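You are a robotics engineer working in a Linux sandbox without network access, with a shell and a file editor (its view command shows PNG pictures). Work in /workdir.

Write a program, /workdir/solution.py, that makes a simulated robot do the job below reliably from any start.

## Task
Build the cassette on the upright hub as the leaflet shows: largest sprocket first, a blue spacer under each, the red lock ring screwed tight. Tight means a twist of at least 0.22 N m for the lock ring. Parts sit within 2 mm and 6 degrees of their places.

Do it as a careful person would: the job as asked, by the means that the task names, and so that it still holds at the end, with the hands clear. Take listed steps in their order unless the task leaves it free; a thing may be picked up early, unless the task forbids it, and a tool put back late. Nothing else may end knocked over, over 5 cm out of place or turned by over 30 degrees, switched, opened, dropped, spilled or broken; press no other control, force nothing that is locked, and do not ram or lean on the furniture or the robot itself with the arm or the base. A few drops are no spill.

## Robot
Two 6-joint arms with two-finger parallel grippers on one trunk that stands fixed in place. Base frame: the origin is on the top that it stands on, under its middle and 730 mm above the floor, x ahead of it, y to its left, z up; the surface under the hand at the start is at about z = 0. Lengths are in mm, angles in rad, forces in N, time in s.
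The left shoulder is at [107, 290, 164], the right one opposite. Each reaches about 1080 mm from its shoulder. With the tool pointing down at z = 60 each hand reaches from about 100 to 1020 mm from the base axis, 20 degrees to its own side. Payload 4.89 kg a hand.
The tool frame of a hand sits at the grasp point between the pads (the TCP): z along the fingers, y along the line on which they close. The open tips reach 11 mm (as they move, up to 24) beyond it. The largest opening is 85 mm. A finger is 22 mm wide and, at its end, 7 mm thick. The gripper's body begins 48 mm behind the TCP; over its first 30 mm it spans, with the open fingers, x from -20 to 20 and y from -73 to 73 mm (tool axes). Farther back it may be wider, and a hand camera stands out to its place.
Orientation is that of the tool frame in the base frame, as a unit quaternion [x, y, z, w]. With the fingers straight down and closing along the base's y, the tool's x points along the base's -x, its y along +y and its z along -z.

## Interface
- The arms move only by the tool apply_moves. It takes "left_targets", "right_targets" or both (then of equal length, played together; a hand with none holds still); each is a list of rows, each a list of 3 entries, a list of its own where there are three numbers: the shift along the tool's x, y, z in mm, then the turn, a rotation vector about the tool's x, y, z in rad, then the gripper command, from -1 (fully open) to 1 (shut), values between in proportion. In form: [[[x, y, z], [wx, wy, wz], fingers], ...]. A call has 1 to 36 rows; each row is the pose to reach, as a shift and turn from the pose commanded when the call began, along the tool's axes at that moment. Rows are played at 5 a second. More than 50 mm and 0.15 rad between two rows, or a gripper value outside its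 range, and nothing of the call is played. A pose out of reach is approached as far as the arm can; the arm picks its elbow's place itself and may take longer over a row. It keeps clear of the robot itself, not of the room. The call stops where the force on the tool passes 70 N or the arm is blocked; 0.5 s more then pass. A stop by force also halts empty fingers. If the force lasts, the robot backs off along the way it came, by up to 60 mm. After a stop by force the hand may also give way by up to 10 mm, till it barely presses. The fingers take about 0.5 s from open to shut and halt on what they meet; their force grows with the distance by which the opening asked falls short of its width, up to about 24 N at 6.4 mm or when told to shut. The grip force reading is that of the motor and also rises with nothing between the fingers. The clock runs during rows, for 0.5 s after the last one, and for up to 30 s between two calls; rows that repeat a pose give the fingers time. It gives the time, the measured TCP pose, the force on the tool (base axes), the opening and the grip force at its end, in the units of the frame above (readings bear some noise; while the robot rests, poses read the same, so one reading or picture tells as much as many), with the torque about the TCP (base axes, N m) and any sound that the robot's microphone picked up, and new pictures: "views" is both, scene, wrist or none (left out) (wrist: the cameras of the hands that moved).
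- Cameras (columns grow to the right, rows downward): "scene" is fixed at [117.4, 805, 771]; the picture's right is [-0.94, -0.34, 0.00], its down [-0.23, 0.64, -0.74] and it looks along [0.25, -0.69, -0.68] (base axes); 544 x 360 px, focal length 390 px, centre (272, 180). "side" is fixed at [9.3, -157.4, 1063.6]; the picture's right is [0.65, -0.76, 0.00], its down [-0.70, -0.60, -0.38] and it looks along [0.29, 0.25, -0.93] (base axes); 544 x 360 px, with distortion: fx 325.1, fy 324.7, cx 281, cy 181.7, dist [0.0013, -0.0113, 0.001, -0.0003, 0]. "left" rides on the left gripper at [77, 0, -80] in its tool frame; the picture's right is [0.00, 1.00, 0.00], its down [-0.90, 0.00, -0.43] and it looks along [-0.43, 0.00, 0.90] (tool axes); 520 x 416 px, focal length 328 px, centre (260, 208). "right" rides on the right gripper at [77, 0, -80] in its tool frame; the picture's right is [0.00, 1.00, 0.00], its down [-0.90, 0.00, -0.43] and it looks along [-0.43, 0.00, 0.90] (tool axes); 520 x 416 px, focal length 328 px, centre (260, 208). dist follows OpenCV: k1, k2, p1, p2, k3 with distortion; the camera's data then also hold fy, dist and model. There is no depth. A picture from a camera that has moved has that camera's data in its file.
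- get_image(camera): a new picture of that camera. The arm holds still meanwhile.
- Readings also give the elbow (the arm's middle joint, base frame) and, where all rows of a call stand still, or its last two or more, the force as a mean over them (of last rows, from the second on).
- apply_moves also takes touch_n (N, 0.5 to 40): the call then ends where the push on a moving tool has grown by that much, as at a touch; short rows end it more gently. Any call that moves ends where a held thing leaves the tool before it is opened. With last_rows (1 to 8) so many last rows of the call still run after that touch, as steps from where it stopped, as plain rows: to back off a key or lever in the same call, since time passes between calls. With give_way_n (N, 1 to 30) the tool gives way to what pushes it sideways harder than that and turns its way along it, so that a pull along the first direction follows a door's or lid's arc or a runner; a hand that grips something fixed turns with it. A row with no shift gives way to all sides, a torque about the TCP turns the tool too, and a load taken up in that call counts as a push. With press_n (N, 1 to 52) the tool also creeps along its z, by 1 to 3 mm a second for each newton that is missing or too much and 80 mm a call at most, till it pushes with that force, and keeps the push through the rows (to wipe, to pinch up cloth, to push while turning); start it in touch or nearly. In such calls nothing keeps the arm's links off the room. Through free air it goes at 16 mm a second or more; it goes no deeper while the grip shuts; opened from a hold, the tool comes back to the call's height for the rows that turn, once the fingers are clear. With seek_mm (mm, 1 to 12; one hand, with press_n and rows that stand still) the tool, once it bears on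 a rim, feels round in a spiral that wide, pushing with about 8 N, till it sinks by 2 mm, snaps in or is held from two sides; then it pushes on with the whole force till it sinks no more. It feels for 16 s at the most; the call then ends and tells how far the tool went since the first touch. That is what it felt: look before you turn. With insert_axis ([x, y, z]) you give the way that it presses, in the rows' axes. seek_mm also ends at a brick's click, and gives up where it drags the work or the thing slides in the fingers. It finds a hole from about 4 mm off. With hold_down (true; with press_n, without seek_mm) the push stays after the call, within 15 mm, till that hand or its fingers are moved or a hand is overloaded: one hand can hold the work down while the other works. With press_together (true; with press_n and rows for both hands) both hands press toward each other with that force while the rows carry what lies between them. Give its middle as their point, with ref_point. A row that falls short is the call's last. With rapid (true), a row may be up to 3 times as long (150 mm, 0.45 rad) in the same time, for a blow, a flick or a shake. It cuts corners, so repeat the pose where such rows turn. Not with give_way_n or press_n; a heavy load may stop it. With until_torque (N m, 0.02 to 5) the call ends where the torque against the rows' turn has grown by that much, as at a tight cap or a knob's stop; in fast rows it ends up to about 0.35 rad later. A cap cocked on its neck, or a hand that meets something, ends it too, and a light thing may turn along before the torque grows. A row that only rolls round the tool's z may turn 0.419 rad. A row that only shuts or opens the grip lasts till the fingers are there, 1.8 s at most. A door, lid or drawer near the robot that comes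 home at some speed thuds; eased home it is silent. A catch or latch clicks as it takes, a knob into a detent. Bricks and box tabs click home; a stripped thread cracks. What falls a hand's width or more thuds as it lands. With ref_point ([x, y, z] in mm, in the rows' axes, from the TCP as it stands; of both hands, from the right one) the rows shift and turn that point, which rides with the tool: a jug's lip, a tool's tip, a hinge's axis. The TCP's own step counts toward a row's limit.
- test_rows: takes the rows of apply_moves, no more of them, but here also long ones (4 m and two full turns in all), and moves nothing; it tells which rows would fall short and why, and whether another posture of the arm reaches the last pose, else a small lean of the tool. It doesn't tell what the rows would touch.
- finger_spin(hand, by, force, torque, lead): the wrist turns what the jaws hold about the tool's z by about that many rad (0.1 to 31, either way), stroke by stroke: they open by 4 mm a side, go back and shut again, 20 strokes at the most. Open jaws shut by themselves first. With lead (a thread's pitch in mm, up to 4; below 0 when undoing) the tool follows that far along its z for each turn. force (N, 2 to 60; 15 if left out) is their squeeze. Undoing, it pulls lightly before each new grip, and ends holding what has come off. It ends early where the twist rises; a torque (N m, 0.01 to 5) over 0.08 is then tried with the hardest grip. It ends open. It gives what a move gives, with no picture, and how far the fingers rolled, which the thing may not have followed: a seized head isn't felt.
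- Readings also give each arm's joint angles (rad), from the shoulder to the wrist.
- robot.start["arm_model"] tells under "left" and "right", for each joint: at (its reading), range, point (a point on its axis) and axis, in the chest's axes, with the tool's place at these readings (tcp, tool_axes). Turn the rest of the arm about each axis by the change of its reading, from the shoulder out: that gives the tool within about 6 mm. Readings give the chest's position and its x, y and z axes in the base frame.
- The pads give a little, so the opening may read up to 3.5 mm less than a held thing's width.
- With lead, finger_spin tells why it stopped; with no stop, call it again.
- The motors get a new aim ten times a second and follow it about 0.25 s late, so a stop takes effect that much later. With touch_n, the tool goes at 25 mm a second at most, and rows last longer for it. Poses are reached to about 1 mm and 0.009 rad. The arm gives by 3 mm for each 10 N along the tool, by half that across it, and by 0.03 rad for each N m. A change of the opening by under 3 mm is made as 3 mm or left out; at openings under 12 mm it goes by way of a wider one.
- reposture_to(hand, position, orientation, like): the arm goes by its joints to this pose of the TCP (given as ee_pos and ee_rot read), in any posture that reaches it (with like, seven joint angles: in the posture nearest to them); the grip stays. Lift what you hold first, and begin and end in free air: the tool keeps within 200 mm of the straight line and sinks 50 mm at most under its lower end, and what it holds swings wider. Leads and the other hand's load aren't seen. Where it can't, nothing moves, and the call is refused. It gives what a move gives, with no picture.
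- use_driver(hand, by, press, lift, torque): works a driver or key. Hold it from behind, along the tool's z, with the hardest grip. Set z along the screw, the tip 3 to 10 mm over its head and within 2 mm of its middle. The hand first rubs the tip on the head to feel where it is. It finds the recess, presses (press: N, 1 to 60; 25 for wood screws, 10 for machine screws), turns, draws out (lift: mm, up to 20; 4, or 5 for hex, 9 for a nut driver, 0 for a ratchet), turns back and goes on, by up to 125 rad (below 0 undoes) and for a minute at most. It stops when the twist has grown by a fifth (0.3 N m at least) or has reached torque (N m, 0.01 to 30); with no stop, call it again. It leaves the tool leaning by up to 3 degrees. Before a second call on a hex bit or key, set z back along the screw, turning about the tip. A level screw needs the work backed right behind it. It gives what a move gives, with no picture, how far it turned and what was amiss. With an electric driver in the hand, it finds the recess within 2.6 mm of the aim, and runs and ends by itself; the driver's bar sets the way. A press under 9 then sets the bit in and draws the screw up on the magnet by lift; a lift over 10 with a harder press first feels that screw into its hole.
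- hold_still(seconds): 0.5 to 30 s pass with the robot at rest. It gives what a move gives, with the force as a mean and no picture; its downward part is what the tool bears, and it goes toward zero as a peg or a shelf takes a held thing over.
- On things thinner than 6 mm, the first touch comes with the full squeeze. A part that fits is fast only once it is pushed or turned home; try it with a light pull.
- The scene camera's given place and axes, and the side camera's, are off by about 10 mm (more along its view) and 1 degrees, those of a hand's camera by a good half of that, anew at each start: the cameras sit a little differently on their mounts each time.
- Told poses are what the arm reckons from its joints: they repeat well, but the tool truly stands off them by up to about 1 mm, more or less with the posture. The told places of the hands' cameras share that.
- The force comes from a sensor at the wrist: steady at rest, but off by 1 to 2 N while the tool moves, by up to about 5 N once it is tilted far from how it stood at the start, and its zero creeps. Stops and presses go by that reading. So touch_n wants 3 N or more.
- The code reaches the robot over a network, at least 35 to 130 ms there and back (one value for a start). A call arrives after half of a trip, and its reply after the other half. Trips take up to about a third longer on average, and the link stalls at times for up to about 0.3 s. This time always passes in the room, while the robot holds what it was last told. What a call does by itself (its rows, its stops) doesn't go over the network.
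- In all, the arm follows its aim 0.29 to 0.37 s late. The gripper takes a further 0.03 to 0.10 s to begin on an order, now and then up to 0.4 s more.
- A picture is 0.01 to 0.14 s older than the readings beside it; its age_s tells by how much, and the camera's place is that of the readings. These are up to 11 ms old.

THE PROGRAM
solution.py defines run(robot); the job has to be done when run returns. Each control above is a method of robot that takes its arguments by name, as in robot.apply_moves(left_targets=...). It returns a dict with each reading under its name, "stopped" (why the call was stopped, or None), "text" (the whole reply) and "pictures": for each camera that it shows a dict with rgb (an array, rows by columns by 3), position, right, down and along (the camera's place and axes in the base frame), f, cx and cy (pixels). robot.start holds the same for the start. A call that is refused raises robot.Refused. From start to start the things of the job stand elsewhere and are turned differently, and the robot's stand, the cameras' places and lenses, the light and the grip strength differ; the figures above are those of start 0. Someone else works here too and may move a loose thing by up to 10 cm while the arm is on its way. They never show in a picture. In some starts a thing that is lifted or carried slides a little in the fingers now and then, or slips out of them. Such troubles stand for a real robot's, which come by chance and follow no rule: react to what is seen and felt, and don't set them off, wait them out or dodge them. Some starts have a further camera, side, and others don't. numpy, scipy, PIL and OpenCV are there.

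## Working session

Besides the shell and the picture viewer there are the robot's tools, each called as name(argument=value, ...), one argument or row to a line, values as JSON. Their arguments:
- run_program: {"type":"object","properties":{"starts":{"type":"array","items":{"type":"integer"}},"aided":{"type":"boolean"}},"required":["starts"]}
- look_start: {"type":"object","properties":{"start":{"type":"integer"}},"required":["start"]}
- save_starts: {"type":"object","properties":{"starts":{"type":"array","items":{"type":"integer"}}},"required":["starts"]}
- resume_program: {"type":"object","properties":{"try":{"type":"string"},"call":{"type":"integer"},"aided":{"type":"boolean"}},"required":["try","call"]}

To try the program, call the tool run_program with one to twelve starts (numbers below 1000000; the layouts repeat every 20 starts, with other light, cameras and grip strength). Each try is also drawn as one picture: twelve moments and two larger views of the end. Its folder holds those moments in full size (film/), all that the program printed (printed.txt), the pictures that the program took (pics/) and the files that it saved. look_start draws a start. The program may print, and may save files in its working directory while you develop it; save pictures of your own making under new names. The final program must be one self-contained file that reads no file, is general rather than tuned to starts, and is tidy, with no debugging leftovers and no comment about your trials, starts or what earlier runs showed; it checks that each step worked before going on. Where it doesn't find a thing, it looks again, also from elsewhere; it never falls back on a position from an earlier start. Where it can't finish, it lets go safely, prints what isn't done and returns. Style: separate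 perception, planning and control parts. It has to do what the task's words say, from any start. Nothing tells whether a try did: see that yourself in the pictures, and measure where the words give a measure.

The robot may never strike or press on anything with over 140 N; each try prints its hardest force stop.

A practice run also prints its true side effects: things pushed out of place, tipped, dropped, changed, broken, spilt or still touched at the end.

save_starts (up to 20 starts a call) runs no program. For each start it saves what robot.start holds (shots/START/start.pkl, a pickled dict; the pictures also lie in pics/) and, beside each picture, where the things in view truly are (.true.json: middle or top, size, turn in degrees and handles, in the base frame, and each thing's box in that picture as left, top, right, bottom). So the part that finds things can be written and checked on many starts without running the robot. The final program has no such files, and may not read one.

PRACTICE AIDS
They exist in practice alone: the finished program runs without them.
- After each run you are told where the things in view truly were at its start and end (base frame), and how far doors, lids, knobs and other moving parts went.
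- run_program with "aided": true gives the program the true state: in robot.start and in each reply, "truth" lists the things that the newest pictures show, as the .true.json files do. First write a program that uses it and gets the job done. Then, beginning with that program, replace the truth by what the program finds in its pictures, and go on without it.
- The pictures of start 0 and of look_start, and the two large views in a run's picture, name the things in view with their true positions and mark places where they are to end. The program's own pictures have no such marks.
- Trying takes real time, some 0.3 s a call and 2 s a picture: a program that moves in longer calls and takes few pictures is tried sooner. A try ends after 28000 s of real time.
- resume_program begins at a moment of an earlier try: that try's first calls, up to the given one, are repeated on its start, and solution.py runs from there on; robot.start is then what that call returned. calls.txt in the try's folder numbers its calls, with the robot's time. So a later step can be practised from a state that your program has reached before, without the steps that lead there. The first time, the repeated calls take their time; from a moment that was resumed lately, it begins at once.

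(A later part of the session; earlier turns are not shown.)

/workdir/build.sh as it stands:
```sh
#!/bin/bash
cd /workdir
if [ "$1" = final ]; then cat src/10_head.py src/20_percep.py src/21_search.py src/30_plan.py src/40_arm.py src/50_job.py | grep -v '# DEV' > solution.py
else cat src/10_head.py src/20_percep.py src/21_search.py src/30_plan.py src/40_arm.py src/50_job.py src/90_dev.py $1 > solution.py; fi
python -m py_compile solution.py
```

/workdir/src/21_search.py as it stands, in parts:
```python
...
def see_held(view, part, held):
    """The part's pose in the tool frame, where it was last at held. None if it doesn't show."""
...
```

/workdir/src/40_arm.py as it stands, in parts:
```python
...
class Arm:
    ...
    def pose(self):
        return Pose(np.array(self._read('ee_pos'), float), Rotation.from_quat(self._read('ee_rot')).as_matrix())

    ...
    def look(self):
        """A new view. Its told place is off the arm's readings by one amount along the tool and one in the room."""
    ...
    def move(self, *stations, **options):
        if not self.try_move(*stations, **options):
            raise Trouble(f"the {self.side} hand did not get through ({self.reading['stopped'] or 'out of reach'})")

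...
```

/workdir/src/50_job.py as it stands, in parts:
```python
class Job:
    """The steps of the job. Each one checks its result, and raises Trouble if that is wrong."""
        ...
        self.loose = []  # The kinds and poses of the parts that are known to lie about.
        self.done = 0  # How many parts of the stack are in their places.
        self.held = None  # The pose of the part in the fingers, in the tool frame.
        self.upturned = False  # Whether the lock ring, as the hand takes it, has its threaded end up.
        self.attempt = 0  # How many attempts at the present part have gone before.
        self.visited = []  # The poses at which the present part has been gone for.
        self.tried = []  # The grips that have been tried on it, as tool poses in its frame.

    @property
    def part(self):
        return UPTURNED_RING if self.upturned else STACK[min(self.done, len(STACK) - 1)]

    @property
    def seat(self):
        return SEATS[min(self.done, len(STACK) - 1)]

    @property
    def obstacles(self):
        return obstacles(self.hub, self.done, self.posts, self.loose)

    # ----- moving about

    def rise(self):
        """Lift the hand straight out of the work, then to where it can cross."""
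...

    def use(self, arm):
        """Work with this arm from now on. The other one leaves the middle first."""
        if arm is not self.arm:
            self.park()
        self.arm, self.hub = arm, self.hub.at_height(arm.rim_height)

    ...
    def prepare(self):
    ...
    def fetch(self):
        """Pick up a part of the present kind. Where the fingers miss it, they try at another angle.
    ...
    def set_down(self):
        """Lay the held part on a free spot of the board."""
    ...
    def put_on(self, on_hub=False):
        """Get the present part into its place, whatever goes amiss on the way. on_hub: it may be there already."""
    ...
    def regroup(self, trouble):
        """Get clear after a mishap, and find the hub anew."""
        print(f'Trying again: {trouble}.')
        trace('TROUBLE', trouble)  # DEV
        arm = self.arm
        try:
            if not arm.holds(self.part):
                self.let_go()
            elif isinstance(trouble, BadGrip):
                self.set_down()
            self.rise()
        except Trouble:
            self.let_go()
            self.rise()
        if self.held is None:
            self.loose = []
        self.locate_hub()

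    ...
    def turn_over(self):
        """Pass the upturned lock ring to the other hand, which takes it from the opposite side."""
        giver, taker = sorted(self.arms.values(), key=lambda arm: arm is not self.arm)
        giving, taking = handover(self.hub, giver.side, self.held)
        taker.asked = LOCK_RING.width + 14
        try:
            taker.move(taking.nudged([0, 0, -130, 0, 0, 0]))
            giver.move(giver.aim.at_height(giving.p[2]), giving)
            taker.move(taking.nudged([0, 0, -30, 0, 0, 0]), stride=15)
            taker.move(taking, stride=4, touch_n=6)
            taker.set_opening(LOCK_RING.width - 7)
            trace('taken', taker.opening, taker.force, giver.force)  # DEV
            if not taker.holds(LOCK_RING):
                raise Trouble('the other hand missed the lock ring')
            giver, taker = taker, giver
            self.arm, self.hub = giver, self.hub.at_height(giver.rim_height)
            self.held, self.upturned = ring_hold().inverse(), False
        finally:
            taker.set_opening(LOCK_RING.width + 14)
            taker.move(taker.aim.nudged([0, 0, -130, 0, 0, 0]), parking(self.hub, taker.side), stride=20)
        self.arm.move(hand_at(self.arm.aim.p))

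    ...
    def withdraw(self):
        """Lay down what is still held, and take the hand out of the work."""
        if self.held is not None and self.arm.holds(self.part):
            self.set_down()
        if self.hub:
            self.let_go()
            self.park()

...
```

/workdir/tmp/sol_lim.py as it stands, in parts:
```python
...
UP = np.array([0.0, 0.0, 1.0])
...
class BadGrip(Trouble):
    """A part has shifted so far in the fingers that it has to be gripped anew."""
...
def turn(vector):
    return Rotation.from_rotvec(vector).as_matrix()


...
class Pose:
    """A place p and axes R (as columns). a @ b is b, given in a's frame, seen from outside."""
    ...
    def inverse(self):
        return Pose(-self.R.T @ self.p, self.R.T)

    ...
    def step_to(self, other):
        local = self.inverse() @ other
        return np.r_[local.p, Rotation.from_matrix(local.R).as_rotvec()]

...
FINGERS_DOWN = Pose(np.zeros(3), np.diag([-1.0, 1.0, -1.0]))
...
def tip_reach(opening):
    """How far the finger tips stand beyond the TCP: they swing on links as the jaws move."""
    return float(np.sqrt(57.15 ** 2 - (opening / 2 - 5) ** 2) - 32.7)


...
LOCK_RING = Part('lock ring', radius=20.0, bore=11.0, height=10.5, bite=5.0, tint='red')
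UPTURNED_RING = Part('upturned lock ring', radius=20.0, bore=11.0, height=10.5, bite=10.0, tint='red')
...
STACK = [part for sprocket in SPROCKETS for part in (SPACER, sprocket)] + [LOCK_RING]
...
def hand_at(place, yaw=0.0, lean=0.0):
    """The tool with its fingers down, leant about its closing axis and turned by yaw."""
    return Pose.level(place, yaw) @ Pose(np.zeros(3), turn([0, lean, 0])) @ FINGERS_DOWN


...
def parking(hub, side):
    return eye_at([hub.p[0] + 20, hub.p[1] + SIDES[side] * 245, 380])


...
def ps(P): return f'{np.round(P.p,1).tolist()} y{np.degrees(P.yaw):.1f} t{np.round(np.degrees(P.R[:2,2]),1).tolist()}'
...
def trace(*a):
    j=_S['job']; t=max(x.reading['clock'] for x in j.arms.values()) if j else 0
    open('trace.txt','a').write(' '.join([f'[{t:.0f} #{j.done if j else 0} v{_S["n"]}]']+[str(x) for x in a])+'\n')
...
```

run_program(
  starts=[555500,6],
  aided=true,
)

```text
start 555500: the program ran to its end; ended at 357 s after 177 calls; force stops 0; side effects: none; picture: runs/053_start555500/film.png
truly, at the start (base frame, mm): cassette spacer middle [220.0, 235.0, 26.0], turned -90.0 degrees; eighteen tooth sprocket middle [417.0, -40.0, 25.0], turned -90.0 degrees; cassette spacer middle [220.0, 325.0, 26.0], turned -90.0 degrees; seventeen tooth sprocket middle [213.0, -145.0, 25.0], turned -73.0 degrees; cassette spacer middle [220.0, 415.0, 26.0], turned -90.0 degrees; sixteen tooth sprocket middle [417.0, -250.0, 25.0], turned -56.0 degrees; cassette spacer middle [315.0, 235.0, 26.0], turned -90.0 degrees; fifteen tooth sprocket middle [315.0, -145.0, 25.0], turned -39.0 degrees; cassette spacer middle [315.0, 325.0, 26.0], turned -90.0 degrees; fourteen tooth sprocket middle [417.0, -145.0, 25.0], turned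 -22.0 degrees; cassette spacer middle [315.0, 415.0, 26.0], turned -90.0 degrees; thirteen tooth sprocket middle [213.0, -40.0, 25.0], turned -5.0 degrees; cassette spacer middle [410.0, 235.0, 26.0], turned -90.0 degrees; twelve tooth sprocket middle [315.0, -250.0, 25.0], turned 12.0 degrees; cassette spacer middle [410.0, 325.0, 26.0], turned -90.0 degrees; eleven tooth sprocket middle [315.0, -40.0, 25.0], turned 29.0 degrees
truly, at the end (base frame, mm): cassette spacer middle [220.0, 235.0, 26.0], turned -90.0 degrees; eighteen tooth sprocket middle [417.0, -40.0, 25.0], turned -90.0 degrees; cassette spacer middle [220.0, 325.0, 26.0], turned -90.0 degrees; seventeen tooth sprocket middle [213.0, -145.0, 25.0], turned -73.0 degrees; cassette spacer middle [220.0, 415.0, 26.0], turned -90.0 degrees; sixteen tooth sprocket middle [417.0, -250.0, 25.0], turned -56.0 degrees; cassette spacer middle [315.0, 235.0, 26.0], turned -90.0 degrees; fifteen tooth sprocket middle [315.0, -145.0, 25.0], turned -39.0 degrees; cassette spacer middle [315.0, 325.0, 26.0], turned -90.0 degrees; fourteen tooth sprocket middle [417.0, -145.0, 25.0], turned -22.0 degrees; cassette spacer middle [315.0, 415.0, 26.0], turned -90.0 degrees; thirteen tooth sprocket middle [213.0, -40.0, 25.0], turned -5.0 degrees; cassette spacer middle [410.0, 235.0, 26.0], turned -90.0 degrees; twelve tooth sprocket middle [315.0, -250.0, 25.0], turned 12.0 degrees; cassette spacer middle [410.0, 325.0, 26.0], turned -90.0 degrees; eleven tooth sprocket middle [315.0, -40.0, 25.0], turned 29.0 degrees
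The cassette is built and the lock ring is tight.

start 6: the program ran to its end; ended at 230 s after 154 calls; force stops 1, the hardest at 80 N; side effects: pressed on wally- with the arm or base; picture: runs/053_start6/film.png
truly, at the start (base frame, mm): cassette spacer middle [270.0, 235.0, 26.0], turned -90.0 degrees; eighteen tooth sprocket middle [467.0, -40.0, 25.0], turned -90.0 degrees; cassette spacer middle [270.0, 325.0, 26.0], turned -90.0 degrees; seventeen tooth sprocket middle [263.0, -145.0, 25.0], turned -73.0 degrees; cassette spacer middle [270.0, 415.0, 26.0], turned -90.0 degrees; sixteen tooth sprocket middle [467.0, -250.0, 25.0], turned -56.0 degrees; cassette spacer middle [365.0, 235.0, 26.0], turned -90.0 degrees; fifteen tooth sprocket middle [365.0, -145.0, 25.0], turned -39.0 degrees; cassette spacer middle [365.0, 325.0, 26.0], turned -90.0 degrees; fourteen tooth sprocket middle [467.0, -145.0, 25.0], turned -22.0 degrees; cassette spacer middle [365.0, 415.0, 26.0], turned -90.0 degrees; cassette spacer middle [460.0, 235.0, 26.0], turned -90.0 degrees; twelve tooth sprocket middle [365.0, -250.0, 25.0], turned 12.0 degrees; cassette spacer middle [460.0, 325.0, 26.0], turned -90.0 degrees; eleven tooth sprocket middle [365.0, -40.0, 25.0], turned 29.0 degrees; lock ring middle [404.0, 506.0, 12.0], turned 170.0 degrees
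truly, at the end (base frame, mm): cassette spacer middle [270.0, 235.0, 26.0], turned -90.0 degrees; eighteen tooth sprocket middle [467.0, -40.0, 25.0], turned -90.0 degrees; cassette spacer middle [270.0, 325.0, 26.0], turned -90.0 degrees; seventeen tooth sprocket middle [263.0, -145.0, 25.0], turned -73.0 degrees; cassette spacer middle [270.0, 415.0, 26.0], turned -90.0 degrees; sixteen tooth sprocket middle [467.0, -250.0, 25.0], turned -56.0 degrees; cassette spacer middle [365.0, 235.0, 26.0], turned -90.0 degrees; fifteen tooth sprocket middle [365.0, -145.0, 25.0], turned -39.0 degrees; cassette spacer middle [370.0, 320.0, 23.0], turned -88.0 degrees; fourteen tooth sprocket middle [467.0, -145.0, 25.0], turned -22.0 degrees; cassette spacer middle [365.0, 415.0, 26.0], turned -90.0 degrees; thirteen tooth sprocket middle [263.0, -40.0, 25.0], turned -5.0 degrees; cassette spacer middle [460.0, 235.0, 26.0], turned -90.0 degrees; twelve tooth sprocket middle [365.0, -250.0, 25.0], turned 12.0 degrees; cassette spacer middle [460.0, 325.0, 26.0], turned -90.0 degrees; eleven tooth sprocket middle [365.0, -40.0, 25.0], turned 29.0 degrees
Trying again: the left hand did not get through (stopped in row 9 (left hand): the held thing left the tool; the commanded pose is now the measured one).
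Trying again: the left hand did not get through (stopped in row 8 (left hand): the arm was blocked (forearm on something outside); the commanded pose is now the measured one).
Not done (the right hand did not get through (stopped in row 15 (right hand): the force on the tool passed its limit at 80 N (the readings are from after the stop) (hand on the other arm); the commanded pose is now the measured one)): not on the hub: lock ring; the lock ring is not known to be tight.
```

```bash
cd /workdir; for d in runs/053_*; do echo "== $d"; grep -vE "mount|felt|\] hub |on hub|under" $d/trace.txt | cut -c1-260; done; ls runs/053_start6/film; tail -40 runs/053_start6/calls.txt | tr '\n' ';'
```

```text
== runs/053_start555500
[35 #0 v9] survey right False 12[ 315 -250   26] 14[ 417 -145   25] 16[ 417 -250   25] 18[417 -40  25] 15[ 315 -145   26] 13[213 -40  25] 11[315 -40  25] 17[ 213 -145   25]
[78 #0 v17] survey left False lo[464 399  21] sp[314 415  27] sp[314 325  27] sp[315 235  26] sp[220 235  26] sp[410 236  26] sp[219 325  26] sp[410 326  26] sp[219 415  27]
[100 #16 v19] side up 0.97 0.81
[109 #16 v20] side up 0.97 0.71
[109 #16 v20] pick lock ring [464.0, 398.1, 21.1] y-0.1 t[0.0, 0.0] hand 0 0.0
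[115 #16 v20] grip 39.9 bite 4.9 [-0.6  0.3  0.8] [-0.   0.2 -0.3]
[120 #16 v21] held [-0.1, 0.0, -17.7] y-0.4 t[-0.3, 0.5]
[122 #16 v22] held [-0.2, -0.1, -17.6] y-0.4 t[-0.7, 0.1]
[127 #16 v22] stop left [335.9, 94.9, 163.1] y-9.2 t[0.7, -0.1] [-0.5  0.8  0.2] stopped in row 12 (left hand): the force on the tool changed by as much as was asked; the commanded pose now lies on the row's line, as far along as the tool got
[127 #16 v22] ring down 2.2 [-0.5  0.8  0.2]
[155 #17 v24] spun 59.6 -2.51 [-0.7  0.1 -0.1]
[162 #17 v24] spin 13.0 ['fingers rolled: 5.655', 'strokes: 3']
[162 #17 v24] top 12.981481337709198 False
[186 #17 v25] spun 60.1 -2.52 [-0.9  0.1  0. ]
[193 #17 v25] spin 12.5 ['fingers rolled: 5.655', 'strokes: 3']
[193 #17 v25] top 12.465308239768547 False
[249 #17 v26] spun 39.3 2.1 [-0.5  0.4  0. ]
[256 #17 v26] spin 11.4 ['fingers rolled: -11.519', 'strokes: 5', 'stopped: it has come off its thread and is still held']
[272 #15 v26] OFF OK
[278 #16 v29] survey left False
[287 #16 v32] survey right False lo[215  95  20]
[294 #16 v34] side up 0.97 0.78
[302 #16 v35] side up 0.97 0.66
[302 #16 v35] pick lock ring [215.5, 94.1, 21.0] y-0.1 t[0.0, 0.0] hand 0 0.0
[308 #16 v35] grip 39.9 bite 4.1 [0.2 0.3 0.9] [ 0.9  0.1 -1.1]
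[312 #16 v36] held [0.9, -0.1, -18.6] y-0.3 t[-0.4, 0.3]
[315 #16 v37] held [0.8, -0.1, -18.6] y-0.3 t[-0.6, -0.0]
[320 #16 v37] stop right [333.6, 94.9, 163.8] y-10.0 t[0.7, -0.3] [1.9 1.7 0.3] stopped in row 14 (right hand): the force on the tool changed by as much as was asked; the commanded pose now lies on the row's line, as far along as the tool got
[320 #16 v37] ring down 2.2 [1.9 1.7 0.3]
[346 #17 v39] spun 59.6 -0.0 [ 0.5  0.5 -0.3]
[350 #17 v39] spin 12.7 ['fingers rolled: 3.142', 'strokes: 3']
[350 #17 v39] top 12.711395858192816 False
[351 #17 v40] top 12.434470394815463
== runs/053_start6
[34 #0 v9] survey right False 12[ 364 -250   27] 16[ 466 -251   26] 18[467 -41  25] 14[ 466 -146   25] 15[ 364 -145   26] 11[365 -39  24] 17[ 263 -145   26] 13[262 -38  23]
[80 #0 v17] survey left False lo[404 510  13] sp[365 416  27] sp[365 326  27] sp[270 235  25] sp[270 326  26] sp[270 416  27] sp[365 235  26] sp[461 326  26] sp[460 236  25]
[101 #16 v19] side up 0.99 0.71
[110 #16 v20] side up 0.97 0.59
[110 #16 v20] pick lock ring [404.0, 508.8, 14.4] y0.2 t[-0.3, 29.5] hand 90 0.54
[116 #16 v20] grip 39.1 bite 5.0 [ 0.1  0.5 -0.1] [-0.5 -0.3 -0.1]
[121 #16 v20] stop left [425.2, 290.4, 196.1] y36.3 t[6.2, 12.2] [-0.3  0.  -0.6] stopped in row 9 (left hand): the held thing left the tool; the commanded pose is now the measured one
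[121 #16 v20] TROUBLE the left hand did not get through (stopped in row 9 (left hand): the held thing left the tool; the commanded pose is now the measured one)
[137 #16 v25] survey left False
[146 #16 v28] survey right False
[162 #16 v34] survey left True lo[537 245  19]
[169 #16 v36] side up 0.73 0.94
[179 #16 v37] side up 0.57 0.83
[179 #16 v37] pick upturned lock ring [533.0, 243.6, 21.2] y0.3 t[-50.1, -0.6] hand 0 0.51
[185 #16 v37] grip 39.1 bite 14.2 [-0.6  0.7  3.2] [-0.2  0.6 -0.7]
[203 #16 v37] taken 39.7 [ 5.4  3.6 -4. ] [-0.5 -1.  -1.3]
[208 #16 v37] stop left [423.6, 148.9, 406.8] y-74.5 t[47.8, 25.2] [-0.7 -1.3 -1.4] stopped in row 8 (left hand): the arm was blocked (forearm on something outside); the commanded pose is now the measured one
[208 #16 v37] TROUBLE the left hand did not get through (stopped in row 8 (left hand): the arm was blocked (forearm on something outside); the commanded pose is now the measured one)
[212 #16 v37] stop right [402.2, 92.5, 323.4] y9.4 t[15.6, -5.3] [-0.3 -2.   1. ] stopped in row 15 (right hand): the force on the tool passed its limit at 80 N (the readings are from after the stop) (hand on the other arm); the commanded pose is now the measu
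00_0s.png
01_12s.png
02_32s.png
03_58s.png
04_78s.png
05_102s.png
06_123s.png
07_137s.png
08_160s.png
09_179s.png
10_214s.png
11_230s.png
115 155.8 s test_rows;116 157.5 s apply_moves;117 157.6 s get_image;118 157.7 s test_rows;119 159.9 s apply_moves;120 159.9 s get_image;121 160.0 s test_rows;122 161.6 s apply_moves;123 161.6 s get_image;124 165.2 s test_rows;125 167.8 s apply_moves;126 167.8 s get_image;127 169.3 s apply_moves;128 169.4 s get_image;129 170.4 s test_rows;130 171.7 s apply_moves;131 178.6 s apply_moves;132 178.7 s get_image;133 180.5 s test_rows;134 182.4 s apply_moves;135 183.8 s apply_moves;136 185.1 s apply_moves;137 187.7 s apply_moves;138 191.4 s apply_moves;139 197.6 s apply_moves;140 199.7 s apply_moves;141 202.0 s apply_moves;142 203.3 s apply_moves;143 204.7 s apply_moves;144 207.7 s apply_moves;145 207.7 s test_rows;146 211.7 s apply_moves;147 213.7 s apply_moves;148 220.6 s apply_moves;149 221.9 s apply_moves;150 223.0 s apply_moves;151 224.2 s apply_moves;152 225.3 s apply_moves;153 227.7 s apply_moves;154 230.2 s apply_moves;
```

View /workdir/runs/053_start6/film.png

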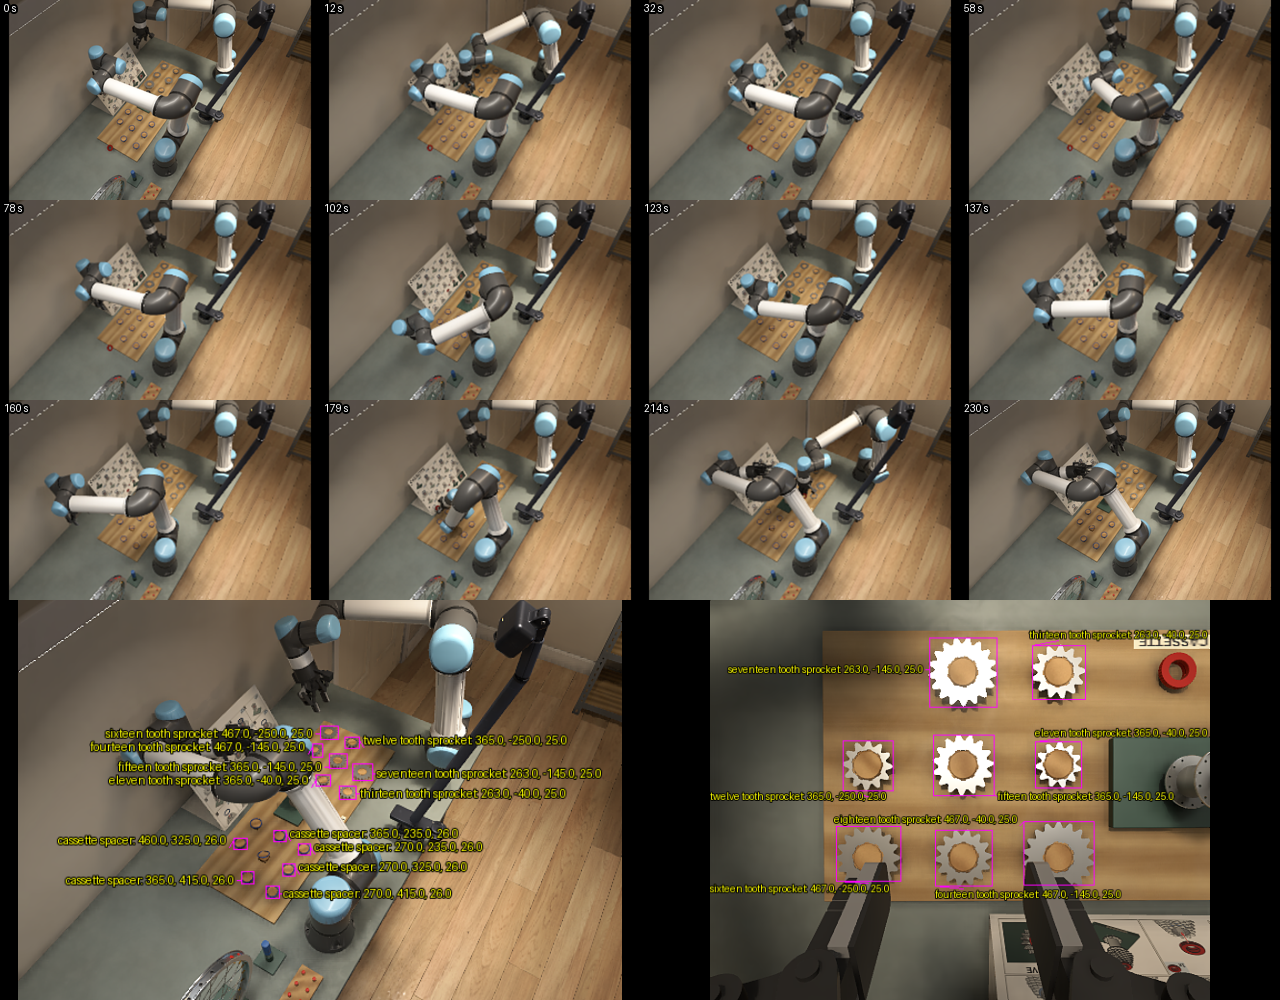

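```bash
cd /workdir; python - <<'E'
p='src/50_job.py'; s=open(p).read()
s=s.replace('''    @property
    def obstacles(self):''','''    @property
    def idle(self):
        return next(arm for arm in self.arms.values() if arm is not self.arm)

    @property
    def obstacles(self):''')
s=s.replace('''    def use(self, arm):
''','''    def make_way(self):
        """See to it that the idle arm is out of the middle, where a mishap may have left it."""
        self.idle.move(parking(self.hub, self.idle.side), stride=20)

    def use(self, arm):
''')
s=s.replace('''        trace('TROUBLE', trouble)  # DEV
        arm = self.arm
        try:
''','''        trace('TROUBLE', trouble)  # DEV
        self.make_way()
        arm = self.arm
        try:
''')
s=s.replace('''        """Pass the upturned lock ring to the other hand, which takes it from the opposite side."""
        giver, taker = sorted(self.arms.values(), key=lambda arm: arm is not self.arm)
''','''        """Pass the upturned lock ring to the other hand, which takes it from the opposite side.

        It has to be held squarely, or the giving arm would have to swing out toward the wall.
        """
        if (FINGERS_DOWN @ self.held).tilt > 0.15:
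            raise BadGrip('the lock ring is held too far aslant to be handed over')
        giver, taker = self.arm, self.idle
''')
s=s.replace('''        if self.held is not None and self.arm.holds(self.part):
            self.set_down()
        if self.hub:
''','''        if self.held is not None and self.arm.holds(self.part):
            self.make_way()
            self.set_down()
        if self.hub:
''')
open(p,'w').write(s)
E
cat > src/dev21.py <<'E'
def _build(self):
    # ring picked, laid down upturned (via an extra handover), then put on for real
    global ring_hold
    self.prepare(); self.done=len(STACK)-1
    if abs(self.hub.p[0]-385)<15 and abs(self.hub.p[1]-95)<15:
        self.put_on(); trace('RING ON'); return
    for _ in range(5):
        try:
            self.fetch()
            if (FINGERS_DOWN@self.held).tilt>0.15: raise BadGrip('dev aslant')
            break
        except Trouble as t: self.regroup(t)
    keep_hold=ring_hold
    ring_hold=lambda yaw=0.0: hand_at(UP*(tip_reach(40)-10),yaw)
    self.turn_over(); ring_hold=keep_hold; self.upturned=True
    self.set_down(); self.rise(); self.loose=[]
    # the first pick of the upturned ring leans, as next to an obstacle
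    g=globals()['grips']; first=[True]
    def leaning(part,*a):
        holds=g(part,*a)
        if part is UPTURNED_RING and self.attempt==0: holds=[h for h in holds if np.pi-h.tilt>0.35]
        return holds
    globals()['grips']=leaning
    self.put_on(); trace('RING ON')
Job.build=_build
E
./build.sh src/dev21.py
```

```text
(no output)
```

run_program(
  starts=[6,2,8,15],
  aided=true,
)

```text
start 6: the program ran to its end; ended at 145 s after 91 calls; force stops 0; side effects: none; picture: runs/054_start6/film.png
truly, at the start (base frame, mm): cassette spacer middle [270.0, 235.0, 26.0], turned -90.0 degrees; eighteen tooth sprocket middle [467.0, -40.0, 25.0], turned -90.0 degrees; cassette spacer middle [270.0, 325.0, 26.0], turned -90.0 degrees; seventeen tooth sprocket middle [263.0, -145.0, 25.0], turned -73.0 degrees; cassette spacer middle [270.0, 415.0, 26.0], turned -90.0 degrees; sixteen tooth sprocket middle [467.0, -250.0, 25.0], turned -56.0 degrees; cassette spacer middle [365.0, 235.0, 26.0], turned -90.0 degrees; fifteen tooth sprocket middle [365.0, -145.0, 25.0], turned -39.0 degrees; cassette spacer middle [365.0, 325.0, 26.0], turned -90.0 degrees; fourteen tooth sprocket middle [467.0, -145.0, 25.0], turned -22.0 degrees; cassette spacer middle [365.0, 415.0, 26.0], turned -90.0 degrees; cassette spacer middle [460.0, 235.0, 26.0], turned -90.0 degrees; twelve tooth sprocket middle [365.0, -250.0, 25.0], turned 12.0 degrees; cassette spacer middle [460.0, 325.0, 26.0], turned -90.0 degrees; eleven tooth sprocket middle [365.0, -40.0, 25.0], turned 29.0 degrees; lock ring middle [404.0, 506.0, 12.0], turned 170.0 degrees
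truly, at the end (base frame, mm): cassette spacer middle [270.0, 235.0, 26.0], turned -90.0 degrees; eighteen tooth sprocket middle [467.0, -40.0, 25.0], turned -90.0 degrees; cassette spacer middle [270.0, 325.0, 26.0], turned -90.0 degrees; seventeen tooth sprocket middle [263.0, -145.0, 25.0], turned -73.0 degrees; cassette spacer middle [270.0, 415.0, 26.0], turned -90.0 degrees; sixteen tooth sprocket middle [467.0, -250.0, 25.0], turned -56.0 degrees; cassette spacer middle [365.0, 235.0, 26.0], turned -90.0 degrees; fifteen tooth sprocket middle [365.0, -145.0, 25.0], turned -39.0 degrees; cassette spacer middle [365.0, 325.0, 26.0], turned -90.0 degrees; fourteen tooth sprocket middle [467.0, -145.0, 25.0], turned -22.0 degrees; cassette spacer middle [365.0, 415.0, 26.0], turned -90.0 degrees; thirteen tooth sprocket middle [263.0, -40.0, 25.0], turned -5.0 degrees; cassette spacer middle [460.0, 235.0, 26.0], turned -90.0 degrees; twelve tooth sprocket middle [365.0, -250.0, 25.0], turned 12.0 degrees; cassette spacer middle [460.0, 325.0, 26.0], turned -90.0 degrees; eleven tooth sprocket middle [365.0, -40.0, 25.0], turned 29.0 degrees
The cassette is built and the lock ring is tight.

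start 2: the program ran to its end; ended at 166 s after 92 calls; force stops 0; side effects: none; picture: runs/054_start2/film.png
truly, at the start (base frame, mm): cassette spacer middle [270.0, 185.0, 26.0], turned -90.0 degrees; eighteen tooth sprocket middle [467.0, -90.0, 25.0], turned -90.0 degrees; cassette spacer middle [270.0, 275.0, 26.0], turned -90.0 degrees; seventeen tooth sprocket middle [263.0, -195.0, 25.0], turned -73.0 degrees; cassette spacer middle [270.0, 365.0, 26.0], turned -90.0 degrees; sixteen tooth sprocket middle [467.0, -300.0, 25.0], turned -56.0 degrees; cassette spacer middle [365.0, 185.0, 26.0], turned -90.0 degrees; fifteen tooth sprocket middle [365.0, -195.0, 25.0], turned -39.0 degrees; cassette spacer middle [365.0, 275.0, 26.0], turned -90.0 degrees; fourteen tooth sprocket middle [467.0, -195.0, 25.0], turned -22.0 degrees; cassette spacer middle [365.0, 365.0, 26.0], turned -90.0 degrees; thirteen tooth sprocket middle [263.0, -90.0, 25.0], turned -5.0 degrees; cassette spacer middle [460.0, 185.0, 26.0], turned -90.0 degrees; twelve tooth sprocket middle [365.0, -300.0, 25.0], turned 12.0 degrees; cassette spacer middle [460.0, 275.0, 26.0], turned -90.0 degrees; eleven tooth sprocket middle [365.0, -90.0, 25.0], turned 29.0 degrees
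truly, at the end (base frame, mm): cassette spacer middle [270.0, 185.0, 26.0], turned -90.0 degrees; eighteen tooth sprocket middle [467.0, -90.0, 25.0], turned -90.0 degrees; cassette spacer middle [270.0, 275.0, 26.0], turned -90.0 degrees; seventeen tooth sprocket middle [263.0, -195.0, 25.0], turned -73.0 degrees; cassette spacer middle [270.0, 365.0, 26.0], turned -90.0 degrees; sixteen tooth sprocket middle [467.0, -300.0, 25.0], turned -56.0 degrees; cassette spacer middle [365.0, 185.0, 26.0], turned -90.0 degrees; fifteen tooth sprocket middle [365.0, -195.0, 25.0], turned -39.0 degrees; cassette spacer middle [365.0, 275.0, 26.0], turned -90.0 degrees; fourteen tooth sprocket middle [467.0, -195.0, 25.0], turned -22.0 degrees; cassette spacer middle [365.0, 365.0, 26.0], turned -90.0 degrees; thirteen tooth sprocket middle [263.0, -90.0, 25.0], turned -5.0 degrees; cassette spacer middle [460.0, 185.0, 26.0], turned -90.0 degrees; twelve tooth sprocket middle [365.0, -300.0, 25.0], turned 12.0 degrees; cassette spacer middle [460.0, 275.0, 26.0], turned -90.0 degrees; eleven tooth sprocket middle [365.0, -90.0, 25.0], turned 29.0 degrees
Not done (the other hand missed the lock ring): not on the hub: lock ring; the lock ring is not known to be tight.

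start 8: the program ran to its end; ended at 602 s after 300 calls; force stops 0; side effects: none; picture: runs/054_start8/film.png
truly, at the start (base frame, mm): cassette spacer middle [270.0, 185.0, 26.0], turned -90.0 degrees; eighteen tooth sprocket middle [467.0, -90.0, 25.0], turned -90.0 degrees; cassette spacer middle [270.0, 275.0, 26.0], turned -90.0 degrees; seventeen tooth sprocket middle [263.0, -195.0, 25.0], turned -73.0 degrees; cassette spacer middle [270.0, 365.0, 26.0], turned -90.0 degrees; sixteen tooth sprocket middle [467.0, -300.0, 25.0], turned -56.0 degrees; cassette spacer middle [365.0, 185.0, 26.0], turned -90.0 degrees; fifteen tooth sprocket middle [365.0, -195.0, 25.0], turned -39.0 degrees; cassette spacer middle [365.0, 275.0, 26.0], turned -90.0 degrees; fourteen tooth sprocket middle [467.0, -195.0, 25.0], turned -22.0 degrees; cassette spacer middle [365.0, 365.0, 26.0], turned -90.0 degrees; thirteen tooth sprocket middle [263.0, -90.0, 25.0], turned -5.0 degrees; cassette spacer middle [460.0, 185.0, 26.0], turned -90.0 degrees; twelve tooth sprocket middle [365.0, -300.0, 25.0], turned 12.0 degrees; cassette spacer middle [460.0, 275.0, 26.0], turned -90.0 degrees; eleven tooth sprocket middle [365.0, -90.0, 25.0], turned 29.0 degrees
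truly, at the end (base frame, mm): cassette spacer middle [270.0, 185.0, 26.0], turned -90.0 degrees; eighteen tooth sprocket middle [467.0, -90.0, 25.0], turned -90.0 degrees; cassette spacer middle [270.0, 275.0, 26.0], turned -90.0 degrees; seventeen tooth sprocket middle [263.0, -195.0, 25.0], turned -73.0 degrees; cassette spacer middle [270.0, 365.0, 26.0], turned -90.0 degrees; sixteen tooth sprocket middle [467.0, -300.0, 25.0], turned -56.0 degrees; cassette spacer middle [365.0, 185.0, 26.0], turned -90.0 degrees; fifteen tooth sprocket middle [365.0, -195.0, 25.0], turned -39.0 degrees; cassette spacer middle [365.0, 275.0, 26.0], turned -90.0 degrees; fourteen tooth sprocket middle [467.0, -195.0, 25.0], turned -22.0 degrees; cassette spacer middle [365.0, 365.0, 26.0], turned -90.0 degrees; thirteen tooth sprocket middle [263.0, -90.0, 25.0], turned -5.0 degrees; cassette spacer middle [460.0, 185.0, 26.0], turned -90.0 degrees; twelve tooth sprocket middle [365.0, -300.0, 25.0], turned 12.0 degrees; cassette spacer middle [460.0, 275.0, 26.0], turned -90.0 degrees; eleven tooth sprocket middle [365.0, -90.0, 25.0], turned 29.0 degrees
Trying again: the lock ring is held too far aslant to be handed over.
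Trying again: the other hand missed the lock ring.
Trying again: the other hand missed the lock ring.
Trying again: the other hand missed the lock ring.
Trying again: the other hand missed the lock ring.
Trying again: the other hand missed the lock ring.
Trying again: the other hand missed the lock ring.
Trying again: the other hand missed the lock ring.
Trying again: the other hand missed the lock ring.
Trying again: the other hand missed the lock ring.
Trying again: the other hand missed the lock ring.
Trying again: the other hand missed the lock ring.
Trying again: the other hand missed the lock ring.
Trying again: the other hand missed the lock ring.
Not done (the lock ring would not go on): not on the hub: lock ring; the lock ring is not known to be tight.

start 15: the program ran to its end; ended at 369 s after 232 calls; force stops 0; side effects: none; picture: runs/054_start15/film.png
truly, at the start (base frame, mm): cassette spacer middle [220.0, 235.0, 26.0], turned -90.0 degrees; eighteen tooth sprocket middle [417.0, -40.0, 25.0], turned -90.0 degrees; cassette spacer middle [220.0, 325.0, 26.0], turned -90.0 degrees; seventeen tooth sprocket middle [213.0, -145.0, 25.0], turned -73.0 degrees; cassette spacer middle [220.0, 415.0, 26.0], turned -90.0 degrees; sixteen tooth sprocket middle [417.0, -250.0, 25.0], turned -56.0 degrees; cassette spacer middle [315.0, 235.0, 26.0], turned -90.0 degrees; fifteen tooth sprocket middle [315.0, -145.0, 25.0], turned -39.0 degrees; cassette spacer middle [315.0, 325.0, 26.0], turned -90.0 degrees; fourteen tooth sprocket middle [417.0, -145.0, 25.0], turned -22.0 degrees; cassette spacer middle [315.0, 415.0, 26.0], turned -90.0 degrees; thirteen tooth sprocket middle [213.0, -40.0, 25.0], turned -5.0 degrees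; cassette spacer middle [410.0, 235.0, 26.0], turned -90.0 degrees; twelve tooth sprocket middle [315.0, -250.0, 25.0], turned 12.0 degrees; cassette spacer middle [410.0, 325.0, 26.0], turned -90.0 degrees; eleven tooth sprocket middle [315.0, -40.0, 25.0], turned 29.0 degrees
truly, at the end (base frame, mm): cassette spacer middle [220.0, 235.0, 26.0], turned -90.0 degrees; eighteen tooth sprocket middle [417.0, -40.0, 25.0], turned -90.0 degrees; cassette spacer middle [220.0, 325.0, 26.0], turned -90.0 degrees; seventeen tooth sprocket middle [213.0, -145.0, 25.0], turned -73.0 degrees; cassette spacer middle [220.0, 415.0, 26.0], turned -90.0 degrees; sixteen tooth sprocket middle [417.0, -250.0, 25.0], turned -56.0 degrees; cassette spacer middle [315.0, 235.0, 26.0], turned -90.0 degrees; fifteen tooth sprocket middle [315.0, -145.0, 25.0], turned -39.0 degrees; cassette spacer middle [315.0, 325.0, 26.0], turned -90.0 degrees; fourteen tooth sprocket middle [417.0, -145.0, 25.0], turned -22.0 degrees; cassette spacer middle [315.0, 415.0, 26.0], turned -90.0 degrees; thirteen tooth sprocket middle [213.0, -41.0, 25.0], turned -5.0 degrees; cassette spacer middle [410.0, 235.0, 26.0], turned -90.0 degrees; twelve tooth sprocket middle [315.0, -250.0, 25.0], turned 12.0 degrees; cassette spacer middle [410.0, 325.0, 26.0], turned -90.0 degrees; eleven tooth sprocket middle [315.0, -40.0, 25.0], turned 29.0 degrees
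Trying again: the lock ring is held too far aslant to be handed over.
Trying again: the other hand missed the lock ring.
Trying again: the lock ring is not in the fingers as it was.
The cassette is built and the lock ring is tight.
```

```bash
cd /workdir; for d in runs/054_start2 runs/054_start8 runs/054_start15; do echo "== $d"; grep -vE "mount|felt|\] hub |on hub|under|survey|side up" $d/trace.txt | cut -c1-200 | head -24; done; grep -h taken runs/04[1-4]*/trace.txt runs/051*/trace.txt runs/053*/trace.txt | cut -c1-100; ls runs/054_start8/film
```

```text
== runs/054_start2
[114 #16 v20] pick lock ring [536.6, 300.5, 11.7] y0.0 t[14.4, 0.2] hand 0 0.25
[121 #16 v20] grip 40.1 bite 5.2 [ 0.1 -0.1  0.7] [0.  0.1 0. ]
[138 #16 v20] taken 34.3 [-1.1 -0.2  1.8] [2.9 0.9 2.6]
== runs/054_start8
[111 #16 v20] pick lock ring [441.0, 428.7, 21.3] y-0.1 t[0.0, 0.0] hand 0 0.0
[117 #16 v20] grip 39.7 bite 5.1 [0.3 0.1 0.4] [ 0.2 -0.6 -0. ]
[134 #16 v20] taken 39.7 [-0.4 -0.2 -1.1] [-4.8  1.7 -5.2]
[180 #16 v26] pick upturned lock ring [263.6, 45.6, 22.6] y0.5 t[0.0, 0.0] hand 0 0.4
[184 #16 v26] stop left [268.8, 44.8, 36.4] y0.5 t[22.2, -0.0] [ 1.   0.6 -0.7] stopped in row 8 (left hand): the force on the tool changed by as much as was asked; the commanded pose now lies on the 
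[187 #16 v26] grip 39.9 bite 10.2 [0.6 1.  2.6] [ 1.6 -0.4 -3.1]
[190 #16 v26] TROUBLE the lock ring is held too far aslant to be handed over
[231 #16 v34] pick upturned lock ring [264.4, 44.5, 21.8] y-0.9 t[0.0, 0.0] hand 15 0.0
[237 #16 v34] grip 39.7 bite 9.5 [-0.5  0.2  0.2] [-0.1  0.3 -0.6]
[255 #16 v34] taken 32.8 [-2.  -1.5  0. ] [-5.   1.5 -5.5]
[261 #16 v34] TROUBLE the other hand missed the lock ring
[281 #16 v35] taken 32.8 [-2.  -1.4 -0.3] [-4.7  1.3 -4.9]
[287 #16 v35] TROUBLE the other hand missed the lock ring
[307 #16 v36] taken 32.8 [-0.9 -0.8 -1.4] [-4.9  1.  -5. ]
[314 #16 v36] TROUBLE the other hand missed the lock ring
[334 #16 v37] taken 33.2 [-1.6 -1.5 -1.2] [-4.5  0.5 -4.4]
[341 #16 v37] TROUBLE the other hand missed the lock ring
[360 #16 v38] taken 33.6 [-1.8 -0.6 -1. ] [-4.8  1.5 -4.7]
[367 #16 v38] TROUBLE the other hand missed the lock ring
[386 #16 v39] taken 33.6 [-0.7 -0.7 -1.6] [-4.4  1.1 -5.2]
[393 #16 v39] TROUBLE the other hand missed the lock ring
[413 #16 v40] taken 32.3 [-0.8 -1.  -1.4] [-5.2  0.7 -5. ]
[419 #16 v40] TROUBLE the other hand missed the lock ring
[439 #16 v41] taken 32.3 [-1.2 -1.  -1. ] [-4.5  1.3 -4.9]
== runs/054_start15
[115 #16 v20] pick lock ring [384.2, 509.1, 15.2] y0.1 t[-0.0, 28.4] hand 90 0.52
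[121 #16 v20] grip 39.1 bite 5.0 [-0.5  0.9  1.4] [ 0.1 -0.3 -0.1]
[139 #16 v20] taken 39.1 [ 2.  -1.   0.3] [-2.   3.4  1.4]
[187 #16 v26] pick upturned lock ring [213.9, 94.5, 21.3] y0.1 t[0.0, 0.0] hand 0 0.4
[191 #16 v26] stop right [219.1, 94.3, 35.8] y0.0 t[22.5, 0.2] [ 0.2 -0.3  1.2] stopped in row 7 (right hand): the force on the tool changed by as much as was asked; the commanded pose now lies on the
[193 #16 v26] grip 40.0 bite 9.6 [1.3 0.1 4.1] [ 2.  -0.4 -3.7]
[196 #16 v26] TROUBLE the lock ring is held too far aslant to be handed over
[239 #16 v34] pick upturned lock ring [215.1, 94.0, 21.9] y-0.1 t[0.0, 0.0] hand 15 0.0
[245 #16 v34] grip 40.0 bite 9.9 [-0.2  0.2  0.7] [-0.4 -0.8 -0.2]
[262 #16 v34] taken 32.9 [ 0.1 -1.6  1. ] [-2.6  3.8  1.1]
[269 #16 v34] TROUBLE the other hand missed the lock ring
[290 #16 v36] taken 40.0 [ 1.6  0.2 -0.4] [-2.4  3.5  1.1]
[291 #16 v36] stop left [285.3, 105.3, 445.8] y-28.4 t[25.1, 46.5] [-2.2  3.6  1.2] stopped in row 2 (right hand): the held thing left the tool; the commanded pose is now the measured one
[302 #16 v37] TROUBLE the lock ring is not in the fingers as it was
[342 #16 v48] pick lock ring [218.3, -3.8, 29.1] y10.7 t[6.5, 40.6] hand 76 0.58
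[347 #16 v48] grip 39.1 bite 6.2 [-0.5  0.3  0.7] [-1.6  0.8 -1. ]
[353 #16 v49] held [-1.7, -0.0, -18.6] y-64.3 t[11.6, 1.9]
[355 #16 v50] held [-1.7, -0.1, -18.9] y-64.3 t[10.7, 1.8]
[360 #16 v50] ring down 0.9 [0.7 0.3 0.2]
[364 #17 v51] RING ON
[121 #16 v19] taken 39.5 [-6.3  3.5 -6.3] [-2.7  3.2 -1.1]
[199 #16 v26] taken 40.0 [-7.1  2.7 -5.8] [-2.8  2.6 -0.8]
[127 #16 v19] taken 39.6 [ 0.  -0.5 -2.7] [-0.9 -1.5 -6.3]
[209 #16 v26] taken 40.0 [ 1.2 -2.8 -3.5] [-1.2 -2.1 -6. ]
[133 #16 v20] taken 39.2 [-0.1  1.3  1.1] [ 3.8 -1.9 -1.9]
[204 #16 v27] taken 40.0 [0.8 0.5 1.5] [ 3.7 -3.  -2.3]
[201 #16 v42] taken 39.6 [ 1.6 -2.   0. ] [ 0.2  0.5 -1.3]
[271 #16 v49] taken 40.1 [ 0.1 -0.7 -1.3] [ 1.5 -1.5 -0.7]
[155 #16 v21] taken 39.5 [-1.7 -0.1  3.6] [-5.6  2.6  0.9]
[236 #16 v31] taken 40.0 [-1.6  0.4  3.4] [-5.2  1.8  0.1]
[203 #16 v37] taken 39.7 [ 5.4  3.6 -4. ] [-0.5 -1.  -1.3]
00_0s.png
01_29s.png
02_63s.png
03_105s.png
04_135s.png
05_171s.png
06_204s.png
07_261s.png
08_328s.png
09_407s.png
10_507s.png
11_602s.png
```

View /workdir/runs/054_start8/film.png

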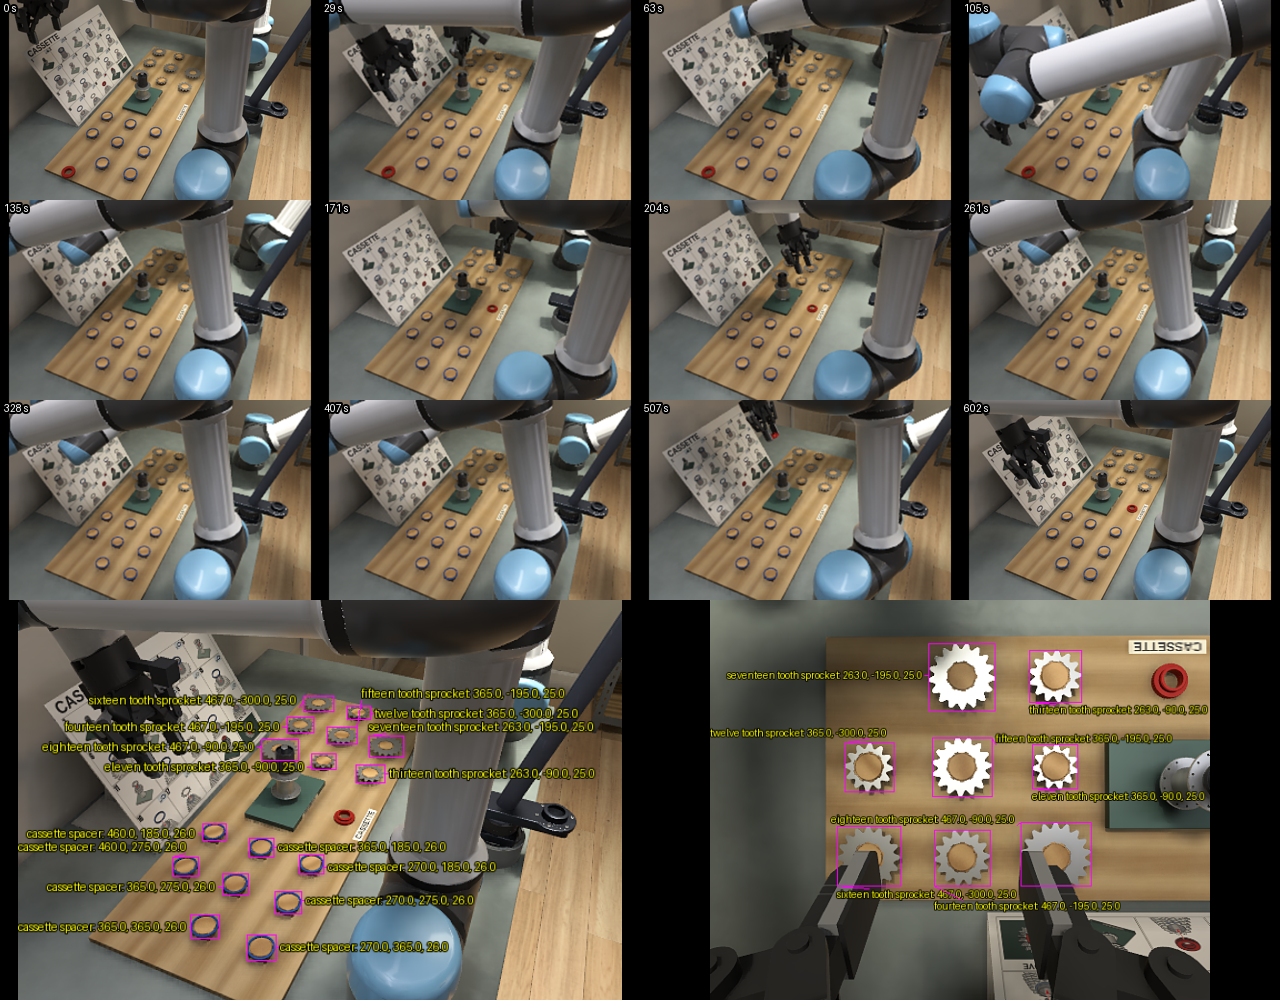

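```bash
cd /workdir; python - <<'E'
p='src/50_job.py'; s=open(p).read()
s=s.replace('''            taker.move(taking, stride=4, touch_n=6)
''','''            _v = taker.look(); _e = taker.pose.inverse() @ giver.pose @ self.held @ Pose(UP * -LOCK_RING.height, turn([np.pi, 0, 0])); _h = see_held(_v, LOCK_RING, _e); trace('taker sees', ps(FINGERS_DOWN @ _e), _h and ps(FINGERS_DOWN @ _h))  # DEV
            taker.move(taking, stride=4, touch_n=6)
            trace('off', np.round(giving.step_to(giver.pose), 2), np.round(taking.step_to(taker.pose), 2), ps(FINGERS_DOWN @ self.held)); taker.look(); giver.look()  # DEV
''')
open(p,'w').write(s)
s=open('src/dev21.py').read()
s=s.replace("    self.put_on(); trace('RING ON')\nJob","""    rg=Job.regroup
    def once(self,t):
        if self.attempt>1: raise t
        rg(self,t)
    Job.regroup=once
    self.put_on(); trace('RING ON')
Job""")
open('src/dev22.py','w').write(s)
E
./build.sh src/dev22.py
```

```text
(no output)
```

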